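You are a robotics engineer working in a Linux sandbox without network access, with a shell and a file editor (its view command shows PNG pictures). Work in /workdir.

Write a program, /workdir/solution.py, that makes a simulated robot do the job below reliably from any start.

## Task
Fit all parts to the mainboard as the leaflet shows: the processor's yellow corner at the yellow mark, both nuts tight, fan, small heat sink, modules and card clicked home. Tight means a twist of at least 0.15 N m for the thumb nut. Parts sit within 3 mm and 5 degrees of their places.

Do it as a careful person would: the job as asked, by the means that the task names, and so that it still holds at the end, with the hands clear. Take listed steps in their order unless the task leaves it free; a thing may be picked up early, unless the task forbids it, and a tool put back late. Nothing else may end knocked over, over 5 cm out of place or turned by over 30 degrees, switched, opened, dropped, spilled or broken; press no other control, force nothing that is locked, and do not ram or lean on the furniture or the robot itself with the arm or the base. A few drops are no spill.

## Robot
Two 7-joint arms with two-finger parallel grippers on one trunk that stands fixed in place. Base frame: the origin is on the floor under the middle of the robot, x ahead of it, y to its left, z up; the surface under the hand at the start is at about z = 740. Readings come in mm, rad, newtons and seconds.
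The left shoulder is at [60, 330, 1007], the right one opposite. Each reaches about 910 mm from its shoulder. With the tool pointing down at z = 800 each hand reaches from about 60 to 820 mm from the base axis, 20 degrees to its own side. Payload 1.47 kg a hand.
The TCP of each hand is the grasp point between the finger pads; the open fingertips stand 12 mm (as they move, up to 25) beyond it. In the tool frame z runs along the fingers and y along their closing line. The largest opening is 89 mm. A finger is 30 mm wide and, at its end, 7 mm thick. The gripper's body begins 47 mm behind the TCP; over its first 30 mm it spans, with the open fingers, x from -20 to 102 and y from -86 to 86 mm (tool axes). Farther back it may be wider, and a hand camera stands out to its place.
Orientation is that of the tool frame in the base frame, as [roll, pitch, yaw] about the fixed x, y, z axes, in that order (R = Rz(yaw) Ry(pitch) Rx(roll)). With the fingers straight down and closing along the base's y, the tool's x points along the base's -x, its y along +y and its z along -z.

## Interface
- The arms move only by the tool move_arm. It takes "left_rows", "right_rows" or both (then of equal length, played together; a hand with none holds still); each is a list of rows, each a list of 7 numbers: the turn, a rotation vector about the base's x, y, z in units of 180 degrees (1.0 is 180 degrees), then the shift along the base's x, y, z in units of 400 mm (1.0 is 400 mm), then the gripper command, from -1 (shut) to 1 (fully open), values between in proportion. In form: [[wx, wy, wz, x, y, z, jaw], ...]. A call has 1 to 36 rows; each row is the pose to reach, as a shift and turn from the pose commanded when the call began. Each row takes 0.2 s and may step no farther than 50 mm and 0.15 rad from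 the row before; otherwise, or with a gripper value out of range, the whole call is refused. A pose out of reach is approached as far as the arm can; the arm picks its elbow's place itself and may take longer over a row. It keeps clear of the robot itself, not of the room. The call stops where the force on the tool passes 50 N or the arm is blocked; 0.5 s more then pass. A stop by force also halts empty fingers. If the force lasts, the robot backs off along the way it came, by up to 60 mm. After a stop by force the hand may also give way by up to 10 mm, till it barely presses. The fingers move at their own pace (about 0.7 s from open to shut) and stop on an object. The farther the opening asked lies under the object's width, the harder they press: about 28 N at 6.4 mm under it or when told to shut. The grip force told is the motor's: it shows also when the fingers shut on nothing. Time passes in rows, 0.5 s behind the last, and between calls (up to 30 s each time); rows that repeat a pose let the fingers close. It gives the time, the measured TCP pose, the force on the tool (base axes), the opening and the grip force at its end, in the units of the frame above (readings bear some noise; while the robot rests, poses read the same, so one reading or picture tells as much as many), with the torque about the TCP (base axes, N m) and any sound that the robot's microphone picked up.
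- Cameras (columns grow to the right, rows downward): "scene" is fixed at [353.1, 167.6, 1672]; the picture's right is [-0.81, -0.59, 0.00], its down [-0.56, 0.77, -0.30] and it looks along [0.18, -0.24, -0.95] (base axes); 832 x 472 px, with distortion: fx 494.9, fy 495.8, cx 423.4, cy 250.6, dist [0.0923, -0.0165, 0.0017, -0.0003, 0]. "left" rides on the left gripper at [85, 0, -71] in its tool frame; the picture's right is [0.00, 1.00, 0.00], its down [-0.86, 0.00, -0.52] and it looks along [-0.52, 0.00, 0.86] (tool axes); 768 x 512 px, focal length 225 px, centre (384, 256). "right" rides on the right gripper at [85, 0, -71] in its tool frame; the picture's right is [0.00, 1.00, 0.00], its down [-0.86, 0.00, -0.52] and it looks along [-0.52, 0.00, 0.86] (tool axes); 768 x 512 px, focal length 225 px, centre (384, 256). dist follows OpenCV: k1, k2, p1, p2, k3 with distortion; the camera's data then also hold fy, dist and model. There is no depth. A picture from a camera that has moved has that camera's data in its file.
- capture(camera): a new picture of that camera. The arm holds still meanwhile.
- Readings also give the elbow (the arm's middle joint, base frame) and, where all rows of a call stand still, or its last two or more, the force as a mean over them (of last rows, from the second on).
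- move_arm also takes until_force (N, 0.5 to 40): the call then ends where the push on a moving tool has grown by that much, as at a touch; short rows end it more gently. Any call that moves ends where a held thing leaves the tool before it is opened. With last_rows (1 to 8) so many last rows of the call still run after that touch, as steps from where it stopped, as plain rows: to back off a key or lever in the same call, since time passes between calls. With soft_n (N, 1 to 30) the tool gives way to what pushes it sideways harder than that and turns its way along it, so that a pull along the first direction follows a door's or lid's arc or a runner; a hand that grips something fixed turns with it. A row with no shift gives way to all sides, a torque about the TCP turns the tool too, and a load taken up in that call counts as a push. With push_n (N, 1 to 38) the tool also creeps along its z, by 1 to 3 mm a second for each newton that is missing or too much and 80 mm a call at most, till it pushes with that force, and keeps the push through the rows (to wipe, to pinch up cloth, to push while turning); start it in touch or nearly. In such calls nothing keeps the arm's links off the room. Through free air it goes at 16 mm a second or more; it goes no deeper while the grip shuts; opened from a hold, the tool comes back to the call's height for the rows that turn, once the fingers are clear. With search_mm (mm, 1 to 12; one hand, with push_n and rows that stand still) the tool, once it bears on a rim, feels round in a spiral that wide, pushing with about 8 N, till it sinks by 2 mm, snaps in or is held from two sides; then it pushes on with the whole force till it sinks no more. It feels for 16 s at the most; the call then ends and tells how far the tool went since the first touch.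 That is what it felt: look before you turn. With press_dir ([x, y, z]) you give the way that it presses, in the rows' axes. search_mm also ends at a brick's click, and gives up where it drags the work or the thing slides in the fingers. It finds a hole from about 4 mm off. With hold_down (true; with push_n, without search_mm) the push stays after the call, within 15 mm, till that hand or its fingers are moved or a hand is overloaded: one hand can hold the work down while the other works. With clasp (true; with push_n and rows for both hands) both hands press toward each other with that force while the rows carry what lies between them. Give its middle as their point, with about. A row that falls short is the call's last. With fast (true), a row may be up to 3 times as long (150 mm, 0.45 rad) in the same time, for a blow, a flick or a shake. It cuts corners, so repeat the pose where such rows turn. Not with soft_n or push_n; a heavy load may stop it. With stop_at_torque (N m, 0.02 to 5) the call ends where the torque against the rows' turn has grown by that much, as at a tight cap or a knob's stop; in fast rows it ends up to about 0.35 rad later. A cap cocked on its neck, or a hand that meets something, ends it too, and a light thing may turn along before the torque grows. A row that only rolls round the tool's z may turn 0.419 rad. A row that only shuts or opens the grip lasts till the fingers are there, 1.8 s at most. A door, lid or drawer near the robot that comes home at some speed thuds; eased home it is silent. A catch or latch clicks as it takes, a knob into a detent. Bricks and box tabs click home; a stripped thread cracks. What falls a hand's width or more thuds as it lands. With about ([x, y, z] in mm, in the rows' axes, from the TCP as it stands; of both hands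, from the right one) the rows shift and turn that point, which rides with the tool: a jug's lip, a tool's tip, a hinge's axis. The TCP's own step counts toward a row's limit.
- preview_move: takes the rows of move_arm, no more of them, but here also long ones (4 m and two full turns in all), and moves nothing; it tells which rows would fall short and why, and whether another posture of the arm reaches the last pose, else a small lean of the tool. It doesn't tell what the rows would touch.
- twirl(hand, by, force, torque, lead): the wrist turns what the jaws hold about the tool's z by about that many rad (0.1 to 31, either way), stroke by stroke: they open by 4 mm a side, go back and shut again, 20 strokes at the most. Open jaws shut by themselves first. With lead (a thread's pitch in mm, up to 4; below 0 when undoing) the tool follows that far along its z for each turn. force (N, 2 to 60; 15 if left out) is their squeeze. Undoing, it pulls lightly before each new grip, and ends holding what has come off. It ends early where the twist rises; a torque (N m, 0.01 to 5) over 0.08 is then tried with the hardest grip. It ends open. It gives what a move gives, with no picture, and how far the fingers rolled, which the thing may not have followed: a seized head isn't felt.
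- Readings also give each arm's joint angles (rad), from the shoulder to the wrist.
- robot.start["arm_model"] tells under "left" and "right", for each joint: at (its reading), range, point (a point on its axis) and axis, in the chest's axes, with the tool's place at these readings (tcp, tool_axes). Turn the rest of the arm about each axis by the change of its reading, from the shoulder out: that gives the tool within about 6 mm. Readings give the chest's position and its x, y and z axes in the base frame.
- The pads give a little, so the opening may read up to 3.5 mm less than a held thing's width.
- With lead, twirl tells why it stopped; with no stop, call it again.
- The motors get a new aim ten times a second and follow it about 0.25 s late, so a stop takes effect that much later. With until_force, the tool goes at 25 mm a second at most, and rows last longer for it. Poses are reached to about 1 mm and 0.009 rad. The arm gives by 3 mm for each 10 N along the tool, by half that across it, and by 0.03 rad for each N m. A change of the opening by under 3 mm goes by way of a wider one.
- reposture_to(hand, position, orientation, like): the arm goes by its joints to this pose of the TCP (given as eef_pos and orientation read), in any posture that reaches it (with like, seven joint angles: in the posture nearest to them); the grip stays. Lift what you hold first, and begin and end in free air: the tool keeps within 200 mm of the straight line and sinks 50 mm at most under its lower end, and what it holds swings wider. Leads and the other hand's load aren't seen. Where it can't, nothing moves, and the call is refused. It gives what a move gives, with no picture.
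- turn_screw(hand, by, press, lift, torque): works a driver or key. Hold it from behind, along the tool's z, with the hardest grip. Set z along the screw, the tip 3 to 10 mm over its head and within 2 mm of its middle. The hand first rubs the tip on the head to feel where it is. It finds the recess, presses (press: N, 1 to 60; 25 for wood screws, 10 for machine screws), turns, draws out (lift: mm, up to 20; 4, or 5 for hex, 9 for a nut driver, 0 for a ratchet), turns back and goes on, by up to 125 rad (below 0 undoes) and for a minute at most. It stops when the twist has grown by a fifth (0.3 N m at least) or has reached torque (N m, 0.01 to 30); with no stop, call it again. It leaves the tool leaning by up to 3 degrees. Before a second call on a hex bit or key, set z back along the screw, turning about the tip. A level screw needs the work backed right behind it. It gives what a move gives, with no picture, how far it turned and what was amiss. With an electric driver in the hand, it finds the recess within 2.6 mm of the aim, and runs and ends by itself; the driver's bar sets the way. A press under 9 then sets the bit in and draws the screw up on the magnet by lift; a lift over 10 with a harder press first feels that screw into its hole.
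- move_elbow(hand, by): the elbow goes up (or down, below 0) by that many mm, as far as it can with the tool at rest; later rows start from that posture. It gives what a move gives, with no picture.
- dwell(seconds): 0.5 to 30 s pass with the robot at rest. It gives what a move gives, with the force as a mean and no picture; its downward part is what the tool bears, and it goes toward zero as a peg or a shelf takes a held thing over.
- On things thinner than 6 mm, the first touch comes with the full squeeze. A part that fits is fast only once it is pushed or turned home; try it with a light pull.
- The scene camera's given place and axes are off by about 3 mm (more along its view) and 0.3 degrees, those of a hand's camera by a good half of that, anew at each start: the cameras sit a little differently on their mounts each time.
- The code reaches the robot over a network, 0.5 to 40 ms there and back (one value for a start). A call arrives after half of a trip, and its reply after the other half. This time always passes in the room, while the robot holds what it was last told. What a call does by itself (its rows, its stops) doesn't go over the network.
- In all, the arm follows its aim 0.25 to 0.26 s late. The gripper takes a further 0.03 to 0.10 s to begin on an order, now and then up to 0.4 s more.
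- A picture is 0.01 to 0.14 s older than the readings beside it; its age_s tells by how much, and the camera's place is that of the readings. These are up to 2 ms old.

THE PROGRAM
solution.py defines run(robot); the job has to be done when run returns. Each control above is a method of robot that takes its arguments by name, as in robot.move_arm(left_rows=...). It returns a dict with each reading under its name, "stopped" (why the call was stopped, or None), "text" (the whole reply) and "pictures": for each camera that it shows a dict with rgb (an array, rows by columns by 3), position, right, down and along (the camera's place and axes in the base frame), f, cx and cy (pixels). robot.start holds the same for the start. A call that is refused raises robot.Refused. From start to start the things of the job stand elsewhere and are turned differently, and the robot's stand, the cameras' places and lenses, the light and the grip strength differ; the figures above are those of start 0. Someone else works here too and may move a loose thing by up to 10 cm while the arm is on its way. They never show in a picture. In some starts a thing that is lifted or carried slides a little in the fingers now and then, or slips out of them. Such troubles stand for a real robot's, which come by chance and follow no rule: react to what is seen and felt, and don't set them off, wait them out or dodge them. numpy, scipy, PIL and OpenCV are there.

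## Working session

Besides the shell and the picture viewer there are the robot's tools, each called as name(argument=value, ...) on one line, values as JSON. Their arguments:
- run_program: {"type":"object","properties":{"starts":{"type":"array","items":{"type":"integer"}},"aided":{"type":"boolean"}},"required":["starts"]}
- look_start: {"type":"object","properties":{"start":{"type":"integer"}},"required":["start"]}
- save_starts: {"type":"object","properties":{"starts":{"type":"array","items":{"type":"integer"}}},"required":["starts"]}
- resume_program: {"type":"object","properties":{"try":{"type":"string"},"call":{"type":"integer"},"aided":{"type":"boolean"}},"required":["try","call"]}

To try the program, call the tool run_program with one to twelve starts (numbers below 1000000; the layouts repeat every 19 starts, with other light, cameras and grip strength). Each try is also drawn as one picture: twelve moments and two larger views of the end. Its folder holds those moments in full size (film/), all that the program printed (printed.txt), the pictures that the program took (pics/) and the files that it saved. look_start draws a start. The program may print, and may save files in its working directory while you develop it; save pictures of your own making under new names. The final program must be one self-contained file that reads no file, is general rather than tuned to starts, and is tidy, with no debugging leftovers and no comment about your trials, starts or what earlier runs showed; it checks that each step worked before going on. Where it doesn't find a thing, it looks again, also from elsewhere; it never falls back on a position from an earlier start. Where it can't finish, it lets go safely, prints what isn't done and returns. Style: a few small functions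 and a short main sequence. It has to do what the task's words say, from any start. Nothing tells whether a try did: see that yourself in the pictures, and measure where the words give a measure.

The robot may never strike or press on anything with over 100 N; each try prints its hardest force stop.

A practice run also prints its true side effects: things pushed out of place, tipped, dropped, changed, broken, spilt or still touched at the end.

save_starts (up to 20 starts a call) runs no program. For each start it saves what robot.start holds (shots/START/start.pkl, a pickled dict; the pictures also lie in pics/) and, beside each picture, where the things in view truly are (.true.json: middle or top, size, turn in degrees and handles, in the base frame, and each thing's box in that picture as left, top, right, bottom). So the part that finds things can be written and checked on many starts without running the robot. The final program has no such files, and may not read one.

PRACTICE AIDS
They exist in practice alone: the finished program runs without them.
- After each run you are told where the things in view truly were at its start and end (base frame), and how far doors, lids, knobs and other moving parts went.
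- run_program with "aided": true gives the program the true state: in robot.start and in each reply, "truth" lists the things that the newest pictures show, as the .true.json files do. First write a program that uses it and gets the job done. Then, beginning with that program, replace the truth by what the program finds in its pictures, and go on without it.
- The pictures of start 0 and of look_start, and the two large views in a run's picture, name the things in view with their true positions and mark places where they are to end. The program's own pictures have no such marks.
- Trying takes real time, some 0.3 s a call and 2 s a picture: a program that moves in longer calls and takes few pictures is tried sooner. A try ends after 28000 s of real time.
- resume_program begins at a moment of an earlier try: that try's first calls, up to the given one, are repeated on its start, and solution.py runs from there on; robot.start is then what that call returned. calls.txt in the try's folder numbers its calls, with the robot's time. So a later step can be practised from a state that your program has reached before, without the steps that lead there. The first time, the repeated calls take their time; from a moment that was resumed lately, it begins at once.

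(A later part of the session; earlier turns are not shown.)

View /tmp/m.png

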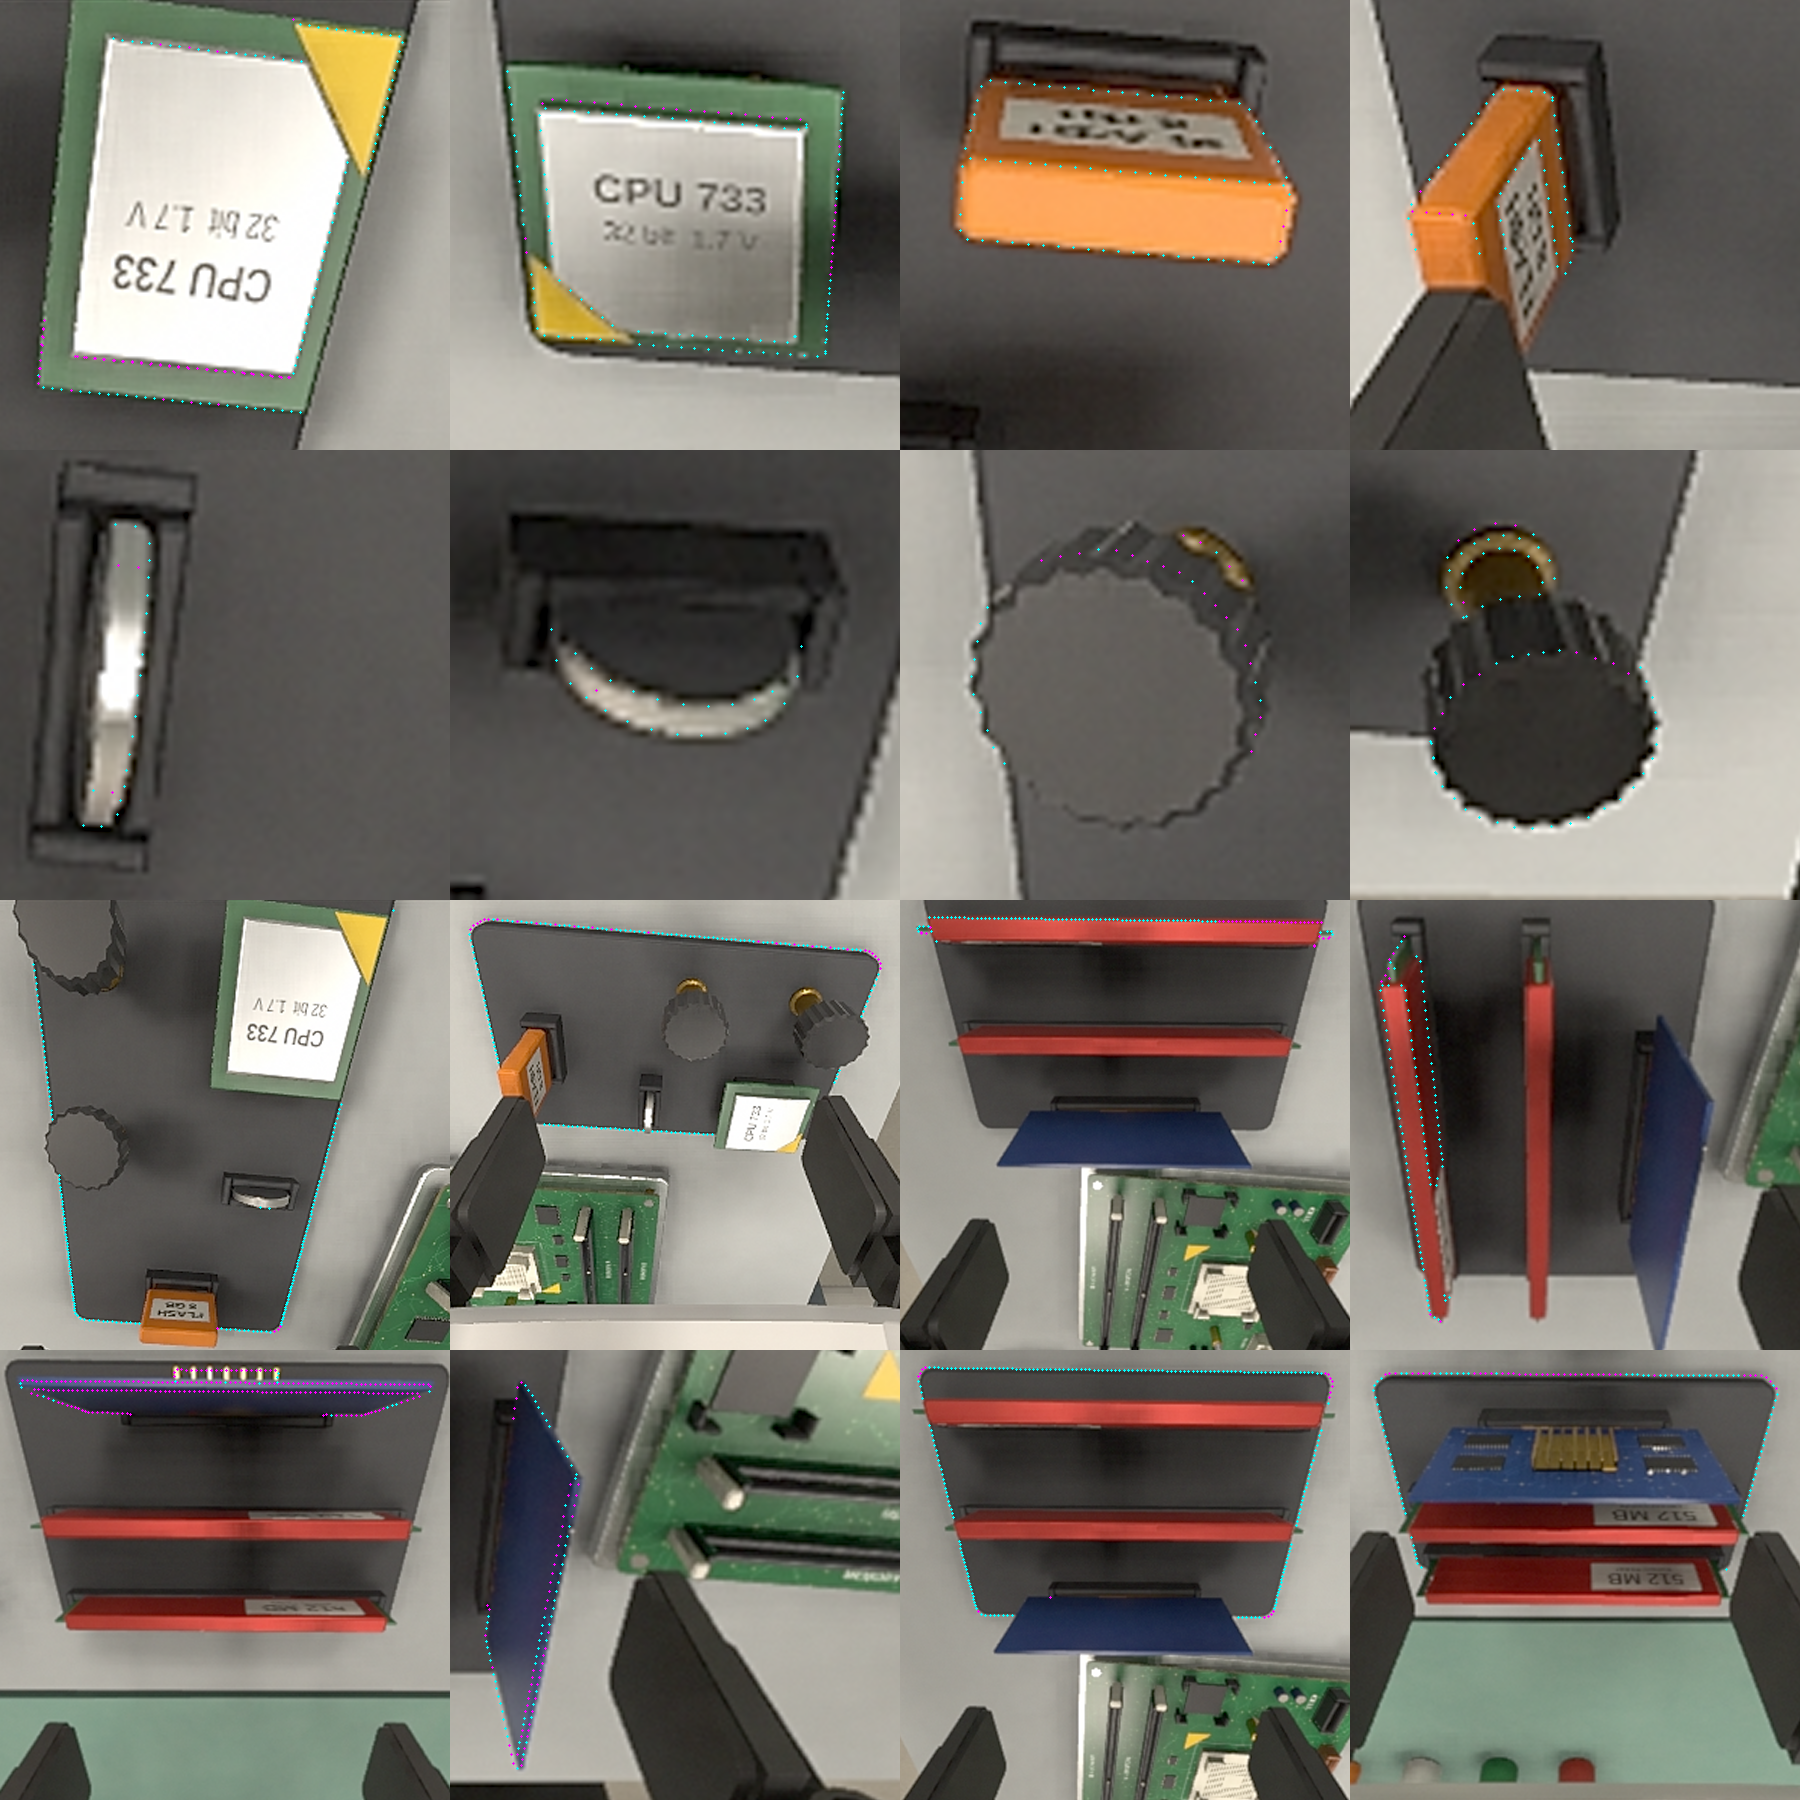

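```bash
cd /workdir; ls; wc -l src/* dev/*.py; cat src/a_head.py src/b_shape.py
```

```text
dev
pics
runs
shots
solution.py
src
start0
   63 src/a_head.py
   83 src/b_shape.py
   46 src/c_kit.py
  118 src/d_fit.py
   44 dev/ba.py
   86 dev/geo.py
   32 dev/lib0.py
   87 dev/lib1.py
   62 dev/measure.py
   15 dev/mont.py
  636 total
"""Assembles the mainboard kit in the order of its leaflet.

Every thing is described by a few convex solids.  The hand cameras find a thing
by matching its top view, then by fitting its edges.  Each part is picked up,
measured in the fingers, pressed home by force and checked before the next.
Lengths are in mm, angles in degrees unless said otherwise.
"""
import itertools
import math

import cv2
import numpy as np
from scipy.spatial.transform import Rotation

TABLE_Z = 740.0


class Trouble(Exception):
    """A step did not work."""


# ---------------------------------------------------------------- poses

def pose(x=0.0, y=0.0, z=0.0, yaw=0.0, pitch=0.0, roll=0.0):
    frame = np.eye(4)
    frame[:3, :3] = Rotation.from_euler("xyz", [roll, pitch, yaw], degrees=True).as_matrix()
    frame[:3, 3] = x, y, z
    return frame


def nudge(step):
    """The pose of a small shift (3 values) and rotation vector (3 values)."""
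    frame = np.eye(4)
    frame[:3, :3] = cv2.Rodrigues(np.radians(step[3:6]))[0]
    frame[:3, 3] = step[:3]
    return frame


def gap(a, b):
    """Shift and rotation vector from pose a to pose b, in a's axes."""
    between = inv(a) @ b
    return np.r_[between[:3, 3], Rotation.from_matrix(between[:3, :3]).as_rotvec(degrees=True)]


def moved(frame, points):
    return np.asarray(points, float) @ frame[:3, :3].T + frame[:3, 3]


def raised(frame, height):
    return pose(z=height) @ frame


def yaw_of(frame):
    return math.degrees(math.atan2(-frame[0, 1], frame[1, 1]))


def unit(vectors):
    return vectors / np.maximum(np.linalg.norm(vectors, axis=-1, keepdims=True), 1e-9)


inv, norm = np.linalg.inv, np.linalg.norm


# ---------------------------------------------------------------- shapes

GREY, WHITE, STEEL = (165, 165, 160), (230, 225, 210), (210, 210, 205)
BLACK, DARK, PITCH = (52, 52, 52), (70, 70, 70), (18, 18, 18)
GREEN, YELLOW, BRASS, BROWN = (35, 105, 50), (235, 185, 50), (170, 125, 40), (135, 70, 40)
RED, ORANGE, BLUE, NAVY = (215, 50, 45), (220, 110, 35), (50, 95, 190), (25, 50, 115)


def prism(outline, low, high, colour, standing=False):
    """A convex outline (anticlockwise) drawn out along z, or along y if standing."""
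    outline = np.array(outline, float)
    n = len(outline)
    corners = np.vstack([np.c_[outline, np.full(n, low)], np.c_[outline, np.full(n, high)]])
    sides = unit(np.roll(outline, -1, 0) - outline)
    normals = np.vstack([np.c_[sides[:, 1], -sides[:, 0], np.zeros(n)], [0, 0, -1], [0, 0, 1]])
    if standing:
        corners, normals = corners[:, [0, 2, 1]], normals[:, [0, 2, 1]]
    ring = [(i, (i + 1) % n) for i in range(n)]
    edges = ring + [(i + n, j + n) for i, j in ring] + [(i, i + n) for i in range(n)]
    return corners, normals, np.array(edges), colour


def box(x, y, half_x, half_y, low, high, colour, bevel=0.0):
    signs = [(1, -1), (1, 1), (-1, 1), (-1, -1)]
    outline = [(x + a * half_x, y + b * half_y) for a, b in signs]
    if bevel:
        outline = [(x + a * (half_x - bevel * cut), y + b * (half_y - bevel * (1 - cut)))
                   for a, b in signs for cut in ((1, 0) if a * b < 0 else (0, 1))]
    return prism(outline, low, high, colour)


def disc(x, y, radius, low, high, colour, sides=12, standing=False):
    angles = np.arange(sides) * 2 * np.pi / sides
    radius *= 3 / (1 + 2 * math.cos(math.pi / sides))
    return prism(np.c_[x + radius * np.cos(angles), y + radius * np.sin(angles)], low, high, colour, standing)


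class Shape:
    """Coloured convex solids in a thing's own frame, whose origin is under its middle."""

    def __init__(self, solids):
        corners, normals, edges, colours = zip(*solids)
        self.solids = list(solids)
        self.corners = np.vstack(corners)
        self.normals = np.vstack(normals)
        self.offsets = np.hstack([(c @ n.T).max(0) for c, n in zip(corners, normals)])
        firsts = np.cumsum([0] + [len(c) for c in corners])
        self.edges = np.vstack([e + first for e, first in zip(edges, firsts)])
        counts = [len(n) for n in normals]
        self.first_face = np.cumsum([0] + counts[:-1])
        self.owner = np.repeat(np.arange(len(counts)), counts)
        self.colours = np.array(colours, float)[self.owner]
        self.low, self.high = self.corners.min(0), self.corners.max(0)

    def cast(self, frame, origin, rays):
        """Range and shaded colour of what each ray meets first."""
        origin, rays = moved(inv(frame), origin), rays @ frame[:3, :3]
        ranges, colours = np.full(len(rays), np.inf), np.zeros((len(rays), 3))
        walls = (np.array([self.low, self.high])[:, None] - origin) / (rays + 1e-12)
        near = np.flatnonzero(walls.min(0).max(1) <= walls.max(0).min(1))
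        for some in np.array_split(near, len(near) // 2000 + 1):
            slope = (rays[some] @ self.normals.T + 1e-9).astype(np.float32)
            reach = (self.offsets - self.normals @ origin).astype(np.float32) / slope
            enter = np.where(slope < 0, reach, -np.inf)
            first = np.maximum.reduceat(enter, self.first_face, 1)
            last = np.minimum.reduceat(np.where(slope > 0, reach, np.inf), self.first_face, 1)
            first[(first > last) | (first < 0)] = np.inf
            face = np.where(self.owner == first.argmin(1)[:, None], enter, -np.inf).argmax(1)
            light = 0.6 + 0.4 * np.clip(self.normals[face] @ frame[2, :3], 0, 1)
            ranges[some], colours[some] = first.min(1), self.colours[face] * light[:, None]
        return ranges, colours


def render(scene, origin, rays):
    """Range and colour along rays through a scene, a list of (shape, pose)."""
    ranges, colours = np.full(len(rays), np.inf), np.tile(np.array(GREY, float), (len(rays), 1))
    for shape, frame in scene:
        new_ranges, new_colours = shape.cast(frame, origin, rays)
        nearer = new_ranges < ranges
        ranges[nearer], colours[nearer] = new_ranges[nearer], new_colours[nearer]
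    return ranges, colours
```

```bash
cd /workdir; cat src/c_kit.py src/d_fit.py
```

```text
# ---------------------------------------------------------------- the kit

def triangle(x, y, leg, height):
    return prism([(x, y), (x + leg, y), (x, y + leg)], height - 0.5, height, YELLOW)


def both(values=(1,)):
    return [sign * value for value in values for sign in (-1, 1)]


BOARD = Shape(
    [box(0, 0, 90, 90, 0, 12, STEEL, 2), box(0, 0, 85, 85, 12, 15.5, GREEN, 1),
     box(0, 18, 26, 26, 15.5, 20, WHITE), triangle(-37.1, -19.1, 14.3, 15.7),
     box(-66, -15, 11, 11, 15.5, 17, DARK), box(62, -20, 9, 6.2, 15.5, 17, DARK),
     box(0, 72, 36.1, 4.25, 15.5, 26, BROWN), box(-68, 58, 12.8, 4.4, 15.5, 27, PITCH),
     box(68, 58, 15, 6.5, 15.5, 26, WHITE)]
    + [box(0, y, 70, 3.9, 15.5, 23.6, PITCH) for y in (-43, -67)]
    + [box(x, y, 1.5, 3.9, 23.6, 32, PITCH) for x in both([68.5]) for y in (-43, -67)]
    + [box(x, 18 + y, 6.5, 6.5, 20, 27.2, WHITE) for x in both([17]) for y in both([17])]
    + [disc(x, y, 2.8, 15.5, 16.5, STEEL, 8) for x in both([79]) for y in both([79])]
    + [disc(x, 18, 4, 15.5, 28.5, BRASS, 6) for x in both([50])]
    + [disc(x, 18, 2.5, 28.5, 45, STEEL, 6) for x in both([50])])
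PARTS_HOLDER = Shape(
    [box(0, 0, 50, 78, 0, 8, BLACK, 3), box(-24, -44, 13, 13, 8, 18, BLACK),
     box(-26, 8, 13.5, 4.9, 8, 17, BLACK), box(0, 54, 15.5, 6.5, 8, 17, BLACK)])
CARD_HOLDER = Shape(
    [box(0, 0, 50, 78, 0, 8, BLACK, 3), box(35, 0, 4, 36, 8, 17, BLACK)]
    + [box(x, 0, 3.9, 70, 8, 15, BLACK) for x in (-35, 0)])
PROCESSOR = Shape(
    [box(0, 0, 20, 20, 2, 4, GREEN), box(0, 0, 18, 18, 0, 2, BRASS), triangle(-19.6, -19.6, 13.2, 4.2),
     prism([(15.8, -15.8), (15.8, 15.8), (-15.8, 15.8), (-15.8, -7.9), (-7.9, -15.8)], 4, 6.85, STEEL)])
LARGE_SINK = Shape(
    [box(0, 0, 25.5, 25.5, 0, 7, DARK), box(0, 0, 58, 7, 4.5, 6, BLACK, 1)]
    + [box(x, 0, 0.7, 26, 7, 25, STEEL) for x in np.linspace(-25.5, 25.5, 13)])
NUT = Shape([disc(0, 0, 10.8, 22.7, 32.5, DARK), disc(0, 0, 4.6, 3, 22.7, BRASS, 8), disc(0, 0, 6.2, 0, 3, BRASS, 8)])
FAN = Shape([box(0, 0, 25, 25, 0, 15, BLACK, 2), disc(0, 0, 10.9, 14, 15.1, YELLOW)])
SMALL_SINK = Shape([box(0, 0, 13, 13, 0, 18, BLUE)])
FLASH = Shape([box(0, 0, 13.6, 3.5, 12, 38, ORANGE), box(0, 0, 12, 3, 0, 12, BLACK),
               box(0, -3.3, 11.4, 0.3, 18, 32, WHITE)])
CELL = Shape([disc(0, 10, 10, -1.5, 1.5, STEEL, 16, standing=True)])
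CARD = Shape([box(0, 0, 45.8, 0.8, 12.5, 58.5, NAVY), box(0, 0, 33, 0.8, 0, 12.5, NAVY),
              box(0, -3.1, 13, 2.3, 21, 44.3, BRASS)])
MEMORY = Shape([box(0, 0, 61.6, 3, 9.7, 32.2, RED), box(0, 0, 66.5, 0.8, 0, 30.5, GREEN),
                box(-31, -2.8, 24, 0.3, 13, 30, WHITE)])


# ---------------------------------------------------------------- seeing

OPPONENT = np.array([[1 / 3, 1 / 3, 1 / 3], [1, -1, 0], [0.5, 0.5, -1]])
CLAW = (255, 0, 255)


def finger_shape(width):
    """What the fingers, their links and the gripper's body hide, in the tool frame."""
    tip = 12.5 + 13 * math.sqrt(max(0.0, 1 - (width / 89) ** 2))
    solids = [box(-5, 0, 42, 90, -140, -47, CLAW)]
    for side in (-1, 1):
        solids += [box(0, side * (width / 2 + 5), 16.5, 5.5, tip - 60, tip, CLAW),
                   box(0, side * (width / 2 + 30), 20, 28, -80, tip - 32, CLAW)]
    return Shape(solids)


class View:
    """One picture, with its camera's pose and what the gripper hides of it."""

    def __init__(self, picture, mount, hidden):
        self.image = picture["rgb"].astype(np.float32)
        self.told = np.eye(4)
        axes = np.array([picture["right"], picture["down"], picture["along"]]).T
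        self.told[:3, :3] = Rotation.from_matrix(axes).as_matrix()
        self.told[:3, 3] = picture["position"]
        self.camera = self.told @ mount
        self.focal, self.centre = picture["f"], np.array([picture["cx"], picture["cy"]]) - 0.5
        self.hidden = hidden

    def project(self, points, camera=None):
        local = moved(inv(self.camera if camera is None else camera), points)
        return self.focal * local[..., :2] / np.maximum(local[..., 2:], 1.0) + self.centre

    def rays(self, pixels):
        flat = (pixels - self.centre) / self.focal
        return unit(np.c_[flat, np.ones(len(flat))]) @ self.camera[:3, :3].T

    def inside(self, pixels):
        return ((pixels > 6) & (pixels < np.array(self.image.shape[1::-1]) - 7)).all(-1)

    def sample(self, pixels):
        return cv2.remap(self.image, pixels.astype(np.float32), None, cv2.INTER_LINEAR)


def visible_edges(shape, frame, view, others, limit=500):
    """Points on the shape's edges where the view should show a clear change of colour."""
    ends = shape.corners[shape.edges]
    seen = view.project(moved(frame, ends))
    lengths = np.minimum(norm(seen[:, 1] - seen[:, 0], axis=1), 600)
    counts = np.round(lengths / max(3.0, lengths.sum() / (6 * limit))).astype(int)
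    edge = np.repeat(np.arange(len(ends)), counts)
    share = (np.arange(len(edge)) - np.repeat(np.cumsum(counts) - counts, counts) + 0.5) / counts[edge]
    points = ends[edge, 0] + share[:, None] * (ends[edge, 1] - ends[edge, 0])
    placed = moved(frame, points)
    pixels = view.project(placed)
    across = unit(seen[edge, 1] - seen[edge, 0]) @ [[0, 1], [-1, 0]]
    scene, eye = [(shape, frame)] + others + view.hidden, view.camera[:3, 3]
    keep = view.inside(pixels)
    keep[keep] = render(scene, eye, view.rays(pixels[keep]))[0] > norm(placed[keep] - eye, axis=1) - 0.4
    points, pixels, across, edge = points[keep], pixels[keep], across[keep], edge[keep]
    a, b, c, d = (render(scene, eye, view.rays(pixels + s * across))[1] for s in (-1.6, -0.2, 0.2, 1.6))
    change, wide = (c - b) @ OPPONENT.T, (d - a) @ OPPONENT.T
    keep = (norm(change, axis=1) > 22) & (norm(wide - change, axis=1) < 0.5 * norm(change, axis=1))
    keep &= (a[:, 1] > 0) & (d[:, 1] > 0)
    return points[keep], across[keep], change[keep], edge[keep]


def edge_offsets(view, pixels, across, change, reach):
    """How far along `across` each expected change really lies (px), and whether it was found."""
    steps = np.arange(-reach - 1.5, reach + 1.6, 0.5)
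    line = pixels[:, None] + steps[:, None] * across[:, None]
    along = across[:, None] @ [[0, 1], [-1, 0]]
    profile = sum(view.sample(line + s * along) for s in (-1, 0, 1)) @ OPPONENT.T / 3
    slope = profile[:, 4:] - profile[:, :-4] + profile[:, 3:-1] - profile[:, 1:-3]
    match = np.maximum((slope * unit(change)[:, None]).sum(2), 0)
    match *= (match / (norm(slope, axis=2) + 1e-6)) ** 2
    steps, rows = steps[2:-2], np.arange(len(pixels))
    peaks = (match[:, 1:-1] >= match[:, :-2]) & (match[:, 1:-1] > match[:, 2:])
    worth = np.minimum(match[:, 1:-1], 1.2 * norm(change, axis=1)[:, None]) * peaks
    best = (worth / (1 + (steps[1:-1] / reach) ** 2)).argmax(1) + 1
    before, top, after = match[rows, best - 1], match[rows, best], match[rows, best + 1]
    offset = steps[best] + 0.25 * (after - before) / np.maximum(2 * top - before - after, 1e-6)
    return offset, peaks[rows, best - 1] & (top > np.maximum(8, 0.18 * norm(change, axis=1)))


def settle(predict, edges, views, slack, reach):
    """Robust least squares: the small step that lays predict(step) on the pictures' edges."""
    step, start = np.zeros(len(slack)), predict(np.zeros(len(slack)))
    across = np.vstack([e[1] for e in edges])
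    found = [edge_offsets(view, p, e[1], e[2], reach) for view, p, e in zip(views, start, edges)]
    offset, good = (np.hstack(column) for column in zip(*found))
    start = np.vstack(start)
    slopes = np.array([((np.vstack(predict(d)) - start) * across).sum(1) / 0.05
                       for d in 0.05 * np.eye(len(slack))]).T
    for scale in np.geomspace(reach, max(0.4, reach / 6), 8):
        weight = good / (1 + ((offset - slopes @ step) / scale) ** 2) ** 2
        stiffness = slopes.T @ (slopes * weight[:, None]) + np.diag(2.0 / np.square(slack))
        step = np.linalg.solve(stiffness, slopes.T @ (weight * offset))
    return step, good & (abs(offset - slopes @ step) < 1.0)


ON_TABLE = (8, 8, 0.5, 0.001, 0.001, 8)


def fit(shape, frame, views, others=(), slack=ON_TABLE, reaches=(7, 4, 2.5, 2)):
    """The shape's pose refined on the views, and the share of its edges that they confirm."""
    score = 0.0
    for reach in reaches:
        edges = [visible_edges(shape, frame, view, list(others)) for view in views]
        used = [(view, e) for view, e in zip(views, edges) if len(e[0]) >= 8]
        if not used:
            return frame, 0.0
        step, agree = settle(lambda s: [v.project(moved(frame @ nudge(s), e[0])) for v, e in used],
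                             [e for _, e in used], [v for v, _ in used], slack, reach)
        frame, score = frame @ nudge(step), agree.mean()
    return frame, score
```

```bash
cd /workdir; cat dev/lib1.py; cat dev/measure.py; cat dev/geo.py
```

```text
import pickle
np.set_printoptions(precision=2,suppress=True,linewidth=170)
DOWN=np.diag([-1.,1.,-1.,1.])
def tip(w): return 12+55*math.sqrt(1-((w-18.07)/110)**2)-42.04
SKIP=('time','left_','right_','chest','left j','right j')
class Arm:
    def __init__(s,robot,name):
        s.r=robot; s.n=name; s.read(robot.start); s.jaw=1.0 if robot.start[name+'_finger_force']<5 else -1.0
        if s.jaw>0: s.jaw=min(1.0,s.w/44.5-1)
    def read(s,rep):
        s.rep=rep; T=np.eye(4); T[:3,:3]=Rotation.from_euler('xyz',rep[s.n+'_orientation']).as_matrix(); T[:3,3]=rep[s.n+'_eef_pos']; s.T=T
        s.f=np.array(rep[s.n+'_ft_force']); s.w=rep[s.n+'_gripper_width']; s.q=rep[s.n+'_joint angles']
    def log(s,tag,T=None):
        rep=s.rep; extra=[l for l in rep['text'].split('\n') if not l.startswith(SKIP)]
        e='' if T is None else f"err {s.T[:3,3]-T[:3,3]} {gap(T,s.T)[3:]}"
        print(f"{rep['time']:.1f} {s.n[0]} {tag} at {s.T[:3,3]} {e} f {s.f} tq {rep[s.n+'_torque']} w {s.w} g {rep[s.n+'_finger_force']} q7 {s.q[6]}",extra or '')
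    def rows(s,T,step,hold):
        d=T[:3,3]-s.T[:3,3]; w=Rotation.from_matrix(T[:3,:3]@s.T[:3,:3].T).as_rotvec()
        n=max(1,int(math.ceil(max(norm(d)/step,norm(w)/0.14))))
        rows=[[*(w*(i+1)/n/np.pi),*(d*(i+1)/n/400),s.jaw] for i in range(n)]
        return [[float(x) for x in r] for r in rows+[rows[-1]]*hold]
    def go(s,T,width=None,step=40,hold=0,tag='go',**kw):
        if width is not None: s.jaw=float(np.clip(width/44.5-1,-1,1))
        s.read(s.r.move_arm(**{s.n+'_rows':s.rows(T,step,hold)[:36]},**kw))
        if tag: s.log(tag,T)
    def still(s,n=1,width=None,tag='still',**kw):
        if width is not None: s.jaw=float(np.clip(width/44.5-1,-1,1))
        s.read(s.r.move_arm(**{s.n+'_rows':[[0,0,0,0,0,0,s.jaw]]*n},**kw)); s.log(tag)
    def dz(s,d,step=2,tag='dz',hold=0,**kw):
        n=max(1,math.ceil(abs(d)/step)); rows=[[0,0,0,0,0,d*(i+1)/n/400,s.jaw] for i in range(n)]
        s.read(s.r.move_arm(**{s.n+'_rows':rows+[rows[-1]]*hold},**kw)); s.log(tag)
    def servo(s,T,n=4,tag='servo'):
        for i in range(n):
            g=gap(T,s.T)
            if norm(g[:3])<0.25 and norm(g[3:])<0.15: break
            s.go(T,hold=1,tag=tag)
    def over(s,T,h=880,width=None):
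        a=s.T.copy(); a[2,3]=max(h,a[2,3]); s.go(a,tag='')
        b=T.copy(); b[2,3]=h
        sg=-1 if s.n=='right' else 1
        y0=(sg*yaw_of(s.T)+45)%360; y1=(sg*yaw_of(T)+45)%360
        if abs(y1-y0)>150:
            m=pose(*(a[:3,3]+b[:3,3])/2,sg*((y0+y1)/2-45))@DOWN; s.go(m,width=width,tag='')
        s.go(b,width=width,tag='over')
    def snap(s,name):
        cap=s.r.capture(camera=s.n); pickle.dump((s.rep,cap),open(name+'.pkl','wb'))
        if 'truth' in cap:
            th=cap['truth']['things'] if isinstance(cap['truth'],dict) else cap['truth']
            print('   truth',name,[(t['name'],t['centre'],t.get('yaw'),t.get('tilt')) for t in th if abs(t['centre'][0]-s.T[0,3])<60 and abs(t['centre'][1]-s.T[1,3])<60])
    def pick(s,G,w,name,op=12):
        s.over(G,width=w+op); s.go(raised(G,35),tag=''); s.servo(raised(G,20),tag=''); s.go(G,step=5,until_force=6,tag='down'); s.servo(G,2)
        s.still(1,0,'grip'); s.snap(name+'_grip'); s.dz(20,4,'lift'); s.dz(50,25,'lift',hold=2); s.snap(name+'_held')
B=pose(564.87,-24.99,740,-95.31); PH=pose(465.29,-194.93,740,-94.92); CH=pose(509.6,141.1,740,-90.44)
def grip(z,w,yaw=0,x=0,y=0): return pose(x,y,z+tip(w),yaw)@DOWN
def stroke(A,ang,dz=0,tag='stroke',**kw):
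    n=math.ceil(abs(ang)/kw.pop('per',0.41)); z=A.T[:3,2]; rows=[]
    for i in range(n):
        a=ang*(i+1)/n; v=Rotation.from_rotvec(z*a).as_rotvec()
        rows.append([float(x) for x in [*(v/np.pi),0,0,dz*(i+1)/n/400,A.jaw]])
    A.read(A.r.move_arm(**{A.n+'_rows':rows},**kw)); A.log(tag)

class Chain:
    def __init__(s,start,n):
        m=start['arm_model'][n]; chest=np.eye(4); chest[:3,:3]=np.array(start['chest axes']).T; chest[:3,3]=start['chest position']
        s.at=np.array(m['at']); s.ax=unit(np.array(m['axis'])@chest[:3,:3].T); s.pt=moved(chest,m['point']); s.rng=np.array(m['range'])
        T=np.eye(4); T[:3,:3]=Rotation.from_matrix(np.array(m['tool_axes']).T).as_matrix(); T[:3,3]=m['tcp']; s.T0=chest@T
    def fk(s,q):
        F=np.eye(4); A=[];P=[]
        for a,p,d in zip(s.ax,s.pt,q-s.at):
            A.append(F[:3,:3]@a); P.append(moved(F,p)); G=np.eye(4); G[:3,:3]=cv2.Rodrigues(a*d)[0]; G[:3,3]=p-G[:3,:3]@p; F=F@G
        T=F@s.T0; A=np.array(A);P=np.array(P)
        return T,np.vstack([np.cross(A,T[:3,3]-P).T,A.T])
    def give(s,q):
        J=s.fk(np.array(q))[1]; return (J@np.diag(1/np.array([1500,1500,1000,1000,1000,800,800.]))@J.T/1000)[:3,:3]
def shift(A,d,tag='',T=None,n=1,**kw):
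    A.read(A.r.move_arm(**{A.n+'_rows':[[0,0,0,*[float(x) for x in np.array(d)/400],A.jaw]]*n},**kw))
    if tag: A.log(tag,T)
def press(A,G,limit=26,n=16):
    C=A.chain.give(A.q)
    for k in range(n):
        goal=min(max(A.f[2],0)+6,limit); e=G[:3,3]-A.T[:3,3]
        d=C[:,2]*(A.f[2]-goal)+0.5*np.r_[e[:2],0]+0.5*C[:,:2]@A.f[:2]
        shift(A,d,'press',G)
        if A.rep.get('heard'): return True
    return False
def relax(A,G):
    C=A.chain.give(A.q); shift(A,C@(A.f-[0,0,1]),'relax',G)
import sys,glob,pickle; sys.path.insert(0,'/workdir/dev')
for f in ['a_head','b_shape','d_fit']: exec(open(f'/workdir/src/{f}.py').read())
from PIL import Image
from geo import tile,gam
np.set_printoptions(precision=2,suppress=True,linewidth=150)
CAL={'right':np.array([0.978,-0.992,0.43,-0.184,-0.108,0.131]),'left':np.array([0.464,0.493,-0.024,0.114,0.139,0.001])}
for k in CAL: CAL[k][3:]*=0.573
CAL={'right':np.array([1.082,-0.719,-0.312,0.016,-0.034,0.063]),'left':np.array([0.76,0.16,-0.346,0.072,-0.007,-0.008])}
NOM=np.eye(4); NOM[:3,:3]=Rotation.from_matrix(np.array([[0,1,0],[-.8552,0,-.5183],[-.5183,0,.8552]]).T).as_matrix(); NOM[:3,3]=85,0,-71
def tcp(rep,n):
    T=np.eye(4); T[:3,:3]=Rotation.from_euler('xyz',rep[n+'_orientation']).as_matrix(); T[:3,3]=rep[n+'_eef_pos']; return T
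def load(pat,run='/workdir/runs/003_start2/'):
    out=[]
    for f in sorted(glob.glob(run+pat)):
        rep,cap=pickle.load(open(f,'rb')); (n,p),=cap['pictures'].items()
        v=View(p,nudge(CAL[n]),[(finger_shape(rep[n+'_gripper_width']),tcp(rep,n))]); v.hand=n; v.name=f.split('/')[-1]; v.tcp=tcp(rep,n); v.told=v.tcp@NOM; v.camera=v.told@nudge(CAL[n]); out.append(v)
    return out
def overlay(shape,frame,v,others=(),size=500,pad=12):
    pts,ac,ch,_=visible_edges(shape,frame,v,list(others))
    px=v.project(moved(frame,shape.corners)); lo=np.clip(px.min(0)-pad,0,[767,511]); hi=np.clip(px.max(0)+pad,0,[767,511])
    s=size/max(max(hi-lo),20); M=np.array([[s,0,-lo[0]*s],[0,s,-lo[1]*s]])
    im=gam(np.clip(cv2.warpAffine(v.image,M,(size,size),flags=cv2.INTER_CUBIC),0,255),0.7)
    if len(pts):
        p=v.project(moved(frame,pts)); off,good=edge_offsets(v,p,ac,ch,2)
        for q,o,g in zip((p-lo)*s,off,good): cv2.circle(im,tuple(int(round(a)) for a in q),1,(0,255,255) if g and abs(o)<1 else (255,0,255),-1)
    return im
def tune(make,dims,frame,views,others=(),slack=(8,8,.001,.001,.001,8),reaches=(5,4,3,2.5,2,2),cams=False,fixed=()):
    keys=[k for k in dims if k not in fixed]; dims=dict(dims)
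    for reach in reaches:
        sh=Shape(make(**dims)); E=[visible_edges(sh,frame,v,list(others)) for v in views]
        U=[(v,e) for v,e in zip(views,E) if len(e[0])>8]
        sh_t=[]
        for v,e in U:
            a,b=sh.corners[sh.edges[e[3],0]],sh.corners[sh.edges[e[3],1]]; sh_t.append(norm(e[0]-a,axis=1)/norm(b-a,axis=1))
        n=len(keys)
        def predict(s):
            c=Shape(make(**{**dims,**{k:dims[k]+s[6+i] for i,k in enumerate(keys)}})).corners; out=[]
            for (v,e),t in zip(U,sh_t):
                a,b=c[sh.edges[e[3],0]],c[sh.edges[e[3],1]]
                cam=v.camera@nudge(s[6+n+6*(v.hand=='left'):][:6]) if cams else None
                out.append(v.project(moved(frame@nudge(s),a+t[:,None]*(b-a)),cam))
            return out
        step,agree=settle(predict,[e for v,e in U],[v for v,e in U],list(slack)+[1.5]*n+([1,1,1,.2,.2,.2]*2 if cams else []),reach)
        frame=frame@nudge(step)
        for i,k in enumerate(keys): dims[k]+=step[6+i]
        if cams:
            for v in views: v.camera=v.camera@nudge(step[6+n+6*(v.hand=='left'):][:6])
    print('pose',frame[:3,3],round(yaw_of(frame),2),gap(pose(*frame[:3,3],yaw_of(frame)),frame)[3:5],'agree',agree.mean().round(2),len(agree),{k:round(float(x),2) for k,x in dims.items()})
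    return frame,dims

def near(V,P,r): return [v for v in V if norm(v.camera[:3,3]-P)<r and v.inside(v.project(np.array([P],float)))[0] and v.project(np.array(P,float))[1]<330]
def ortho(V,frame,half,res,step=5,g=0.7):
    from geo import grid
    hx,hy=(half,half) if np.isscalar(half) else half
    X,Y=np.meshgrid(np.arange(-hx,hx,res)+res/2,hy-np.arange(0,2*hy,res)-res/2); P=moved(frame,np.stack([X,Y,0*X],-1)); S=[]
    for v in V:
        uv=v.project(P); im=v.sample(uv); im[~(v.inside(uv)&(uv[...,1]<300))]=np.nan; S.append(im)
    import warnings; warnings.simplefilter('ignore')
    return grid(gam(np.nan_to_num(np.nanmedian(S,0)),g),half,res,step)
exec(open('/workdir/src/c_kit.py').read())
B=pose(564.87,-24.99,740,-95.31); PH=pose(465.29,-194.93,740,-94.92); CH=pose(509.6,141.1,740,-90.44)
def desc(T): return f"{T[:3,3]} yaw {yaw_of(T):.2f} tilt {gap(pose(*T[:3,3],yaw_of(T)),T)[3:5]}"
import pickle,numpy as np,json,cv2
from PIL import Image
from scipy.spatial.transform import Rotation as Rot
def loadpic(png):
    p=json.load(open(png.replace('.png','.json')))
    p={k:(np.array(v,float) if isinstance(v,list) else v) for k,v in p.items()}
    p['rgb']=np.array(Image.open(png).convert('RGB')); return p
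def ray(p,uv):
    x=np.array([(uv[0]-p['cx'])/p['f'],(uv[1]-p['cy'])/p.get('fy',p['f'])])
    if 'dist' in p:
        x=cv2.undistortPoints(x.reshape(1,1,2),np.eye(3),p['dist']).ravel()
    d=p['right']*x[0]+p['down']*x[1]+p['along']
    return p['position'],d/np.linalg.norm(d)
def tri(rs):
    A=sum(np.eye(3)-np.outer(d,d) for o,d in rs); b=sum((np.eye(3)-np.outer(d,d))@o for o,d in rs); return np.linalg.solve(A,b)
def onz(p,uv,z):
    o,d=ray(p,uv); return o+d*(z-o[2])/d[2]
def proj(p,P):
    Q=(np.asarray(P,float)-p['position'])@np.array([p['right'],p['down'],p['along']]).T
    z=np.maximum(Q[...,2],1e-3); x=Q[...,0]/z; y=Q[...,1]/z
    if 'dist' in p:
        k1,k2,p1,p2,k3=p['dist']; r=x*x+y*y; s=1+k1*r+k2*r*r+k3*r**3
        x,y=x*s+2*p1*x*y+p2*(r+2*x*x),y*s+p1*(r+2*y*y)+2*p2*x*y
    return np.stack([x*p['f']+p['cx'],y*p.get('fy',p['f'])+p['cy']],-1)
def Rz(a): return Rot.from_euler('z',a,degrees=True).as_matrix()
def ortho(p,c,yaw,z,half,res):
    hx,hy=(half,half) if np.isscalar(half) else half
    xs=np.arange(-hx,hx,res)+res/2; ys=hy-np.arange(0,2*hy,res)-res/2
    X,Y=np.meshgrid(xs,ys); P=np.stack([X,Y,0*X],-1)@Rz(yaw).T+[c[0],c[1],z]
    uv=proj(p,P).astype(np.float32)
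    return cv2.remap(p['rgb'],uv[...,0],uv[...,1],cv2.INTER_CUBIC),P,uv
def loadview(f):
    rep,cap=pickle.load(open(f,'rb')); (n,p),=cap['pictures'].items(); p=dict(p); p['hand']=n; p['cx']-=0.5; p['cy']-=0.5
    p['tp']=np.array(rep[n+'_eef_pos']); p['tR']=Rot.from_euler('xyz',rep[n+'_orientation']).as_matrix(); p['name']=f; return p
def corrected(p,x):
    A=np.array([p['right'],p['down'],p['along']]).T
    u,_,v=np.linalg.svd(A); A=u@v
    q=dict(p); q['position']=p['position']+A@x[:3]; B=A@Rot.from_rotvec(x[3:6]/100).as_matrix()
    q['right'],q['down'],q['along']=B.T
    if len(x)>6: q['f']=p['f']+x[6]
    if len(x)>7: q['cx']=p['cx']+x[7]; q['cy']=p['cy']+x[8]
    return q
CAL={'right':np.array([0.978,-0.992,0.43,-0.184,-0.108,0.131]),'left':np.array([0.464,0.493,-0.024,0.114,0.139,0.001])}
import glob
def views(pat,run='runs/003_start2/'):
    V=[loadview(f) for f in sorted(glob.glob(run+pat))]
    return [corrected(v,CAL[v['hand']]) for v in V]
def grid(im,half,res,step=10,c=(0,0)):
    hx,hy=(half,half) if np.isscalar(half) else half
    im=np.ascontiguousarray(im); o=im.copy()
    for x in np.arange(np.ceil((c[0]-hx)/step)*step,c[0]+hx,step):
        u=int(round((x-c[0]+hx)/res-0.5)); cv2.line(o,(u,0),(u,im.shape[0]),(255,0,255),1); cv2.putText(im,'%g'%x,(u+2,12),0,0.4,(255,255,0),1);cv2.putText(o,'%g'%x,(u+2,12),0,0.4,(255,255,0),1)
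    for y in np.arange(np.ceil((c[1]-hy)/step)*step,c[1]+hy,step):
        u=int(round((hy-y+c[1])/res-0.5)); cv2.line(o,(0,u),(im.shape[1],u),(255,0,255),1); cv2.putText(im,'%g'%y,(2,u-2),0,0.4,(255,255,0),1);cv2.putText(o,'%g'%y,(2,u-2),0,0.4,(255,255,0),1)
    return cv2.addWeighted(im,0.7,o,0.3,0)
def visible(v,uv):
    u,w=uv[...,0],uv[...,1]
    return (u>2)&(u<765)&(w>2)&((w<290)|((abs(u-384)<75)&(w<420)))
def stack(V,c,yaw,z,half,res,mode='median'):
    S=[]
    for v in V:
        im,P,uv=ortho(v,c,yaw,z,half,res); im=im.astype(np.float32); im[~visible(v,uv)]=np.nan; S.append(im)
    import warnings; warnings.simplefilter('ignore')
    m=np.nanmedian(S,0) if mode=='median' else np.nanmean(S,0)
    return np.nan_to_num(m).astype(np.uint8)
def zoom(v,P,fov_mm,size=400,up=(0,0,1)):
    """virtual camera at v's position looking at P"""
    a=np.asarray(P,float)-v['position']; d=np.linalg.norm(a); a/=d
    r=np.cross(a,up); 
    if np.linalg.norm(r)<0.2: r=-v['right']+a*(a@v['right'])
    r/=np.linalg.norm(r); dn=np.cross(a,r)
    w,h=(size,size) if np.isscalar(size) else size
    q=dict(position=v['position'],right=r,down=dn,along=a,f=w*d/fov_mm,cx=w/2-.5,cy=h/2-.5)
    U,W=np.meshgrid(np.arange(w),np.arange(h))
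    pts=v['position']+100*(a+r*((U-q['cx'])/q['f'])[...,None]+dn*((W-q['cy'])/q['f'])[...,None])
    uv=proj(v,pts).astype(np.float32); q['rgb']=cv2.remap(v['rgb'],uv[...,0],uv[...,1],cv2.INTER_CUBIC); return q
def tile(ims,cols,out='/tmp/m.png'):
    h=max(i.shape[0] for i in ims); w=max(i.shape[1] for i in ims)
    W=np.zeros((h*((len(ims)+cols-1)//cols),w*cols,3),np.uint8)
    for k,i in enumerate(ims): W[h*(k//cols):h*(k//cols)+i.shape[0],w*(k%cols):w*(k%cols)+i.shape[1]]=i
    Image.fromarray(W).save(out)
def gam(im,g=0.6): return (255*(im/255.)**g).astype(np.uint8)
def world(c,yaw,P): return np.asarray(P,float)@Rz(yaw).T+np.array([c[0],c[1],740])
def best(V,P,n):
    V=[v for v in V if visible(v,proj(v,P))]
    return sorted(V,key=lambda v:(P-v['position'])@v['along'])[:n]
```

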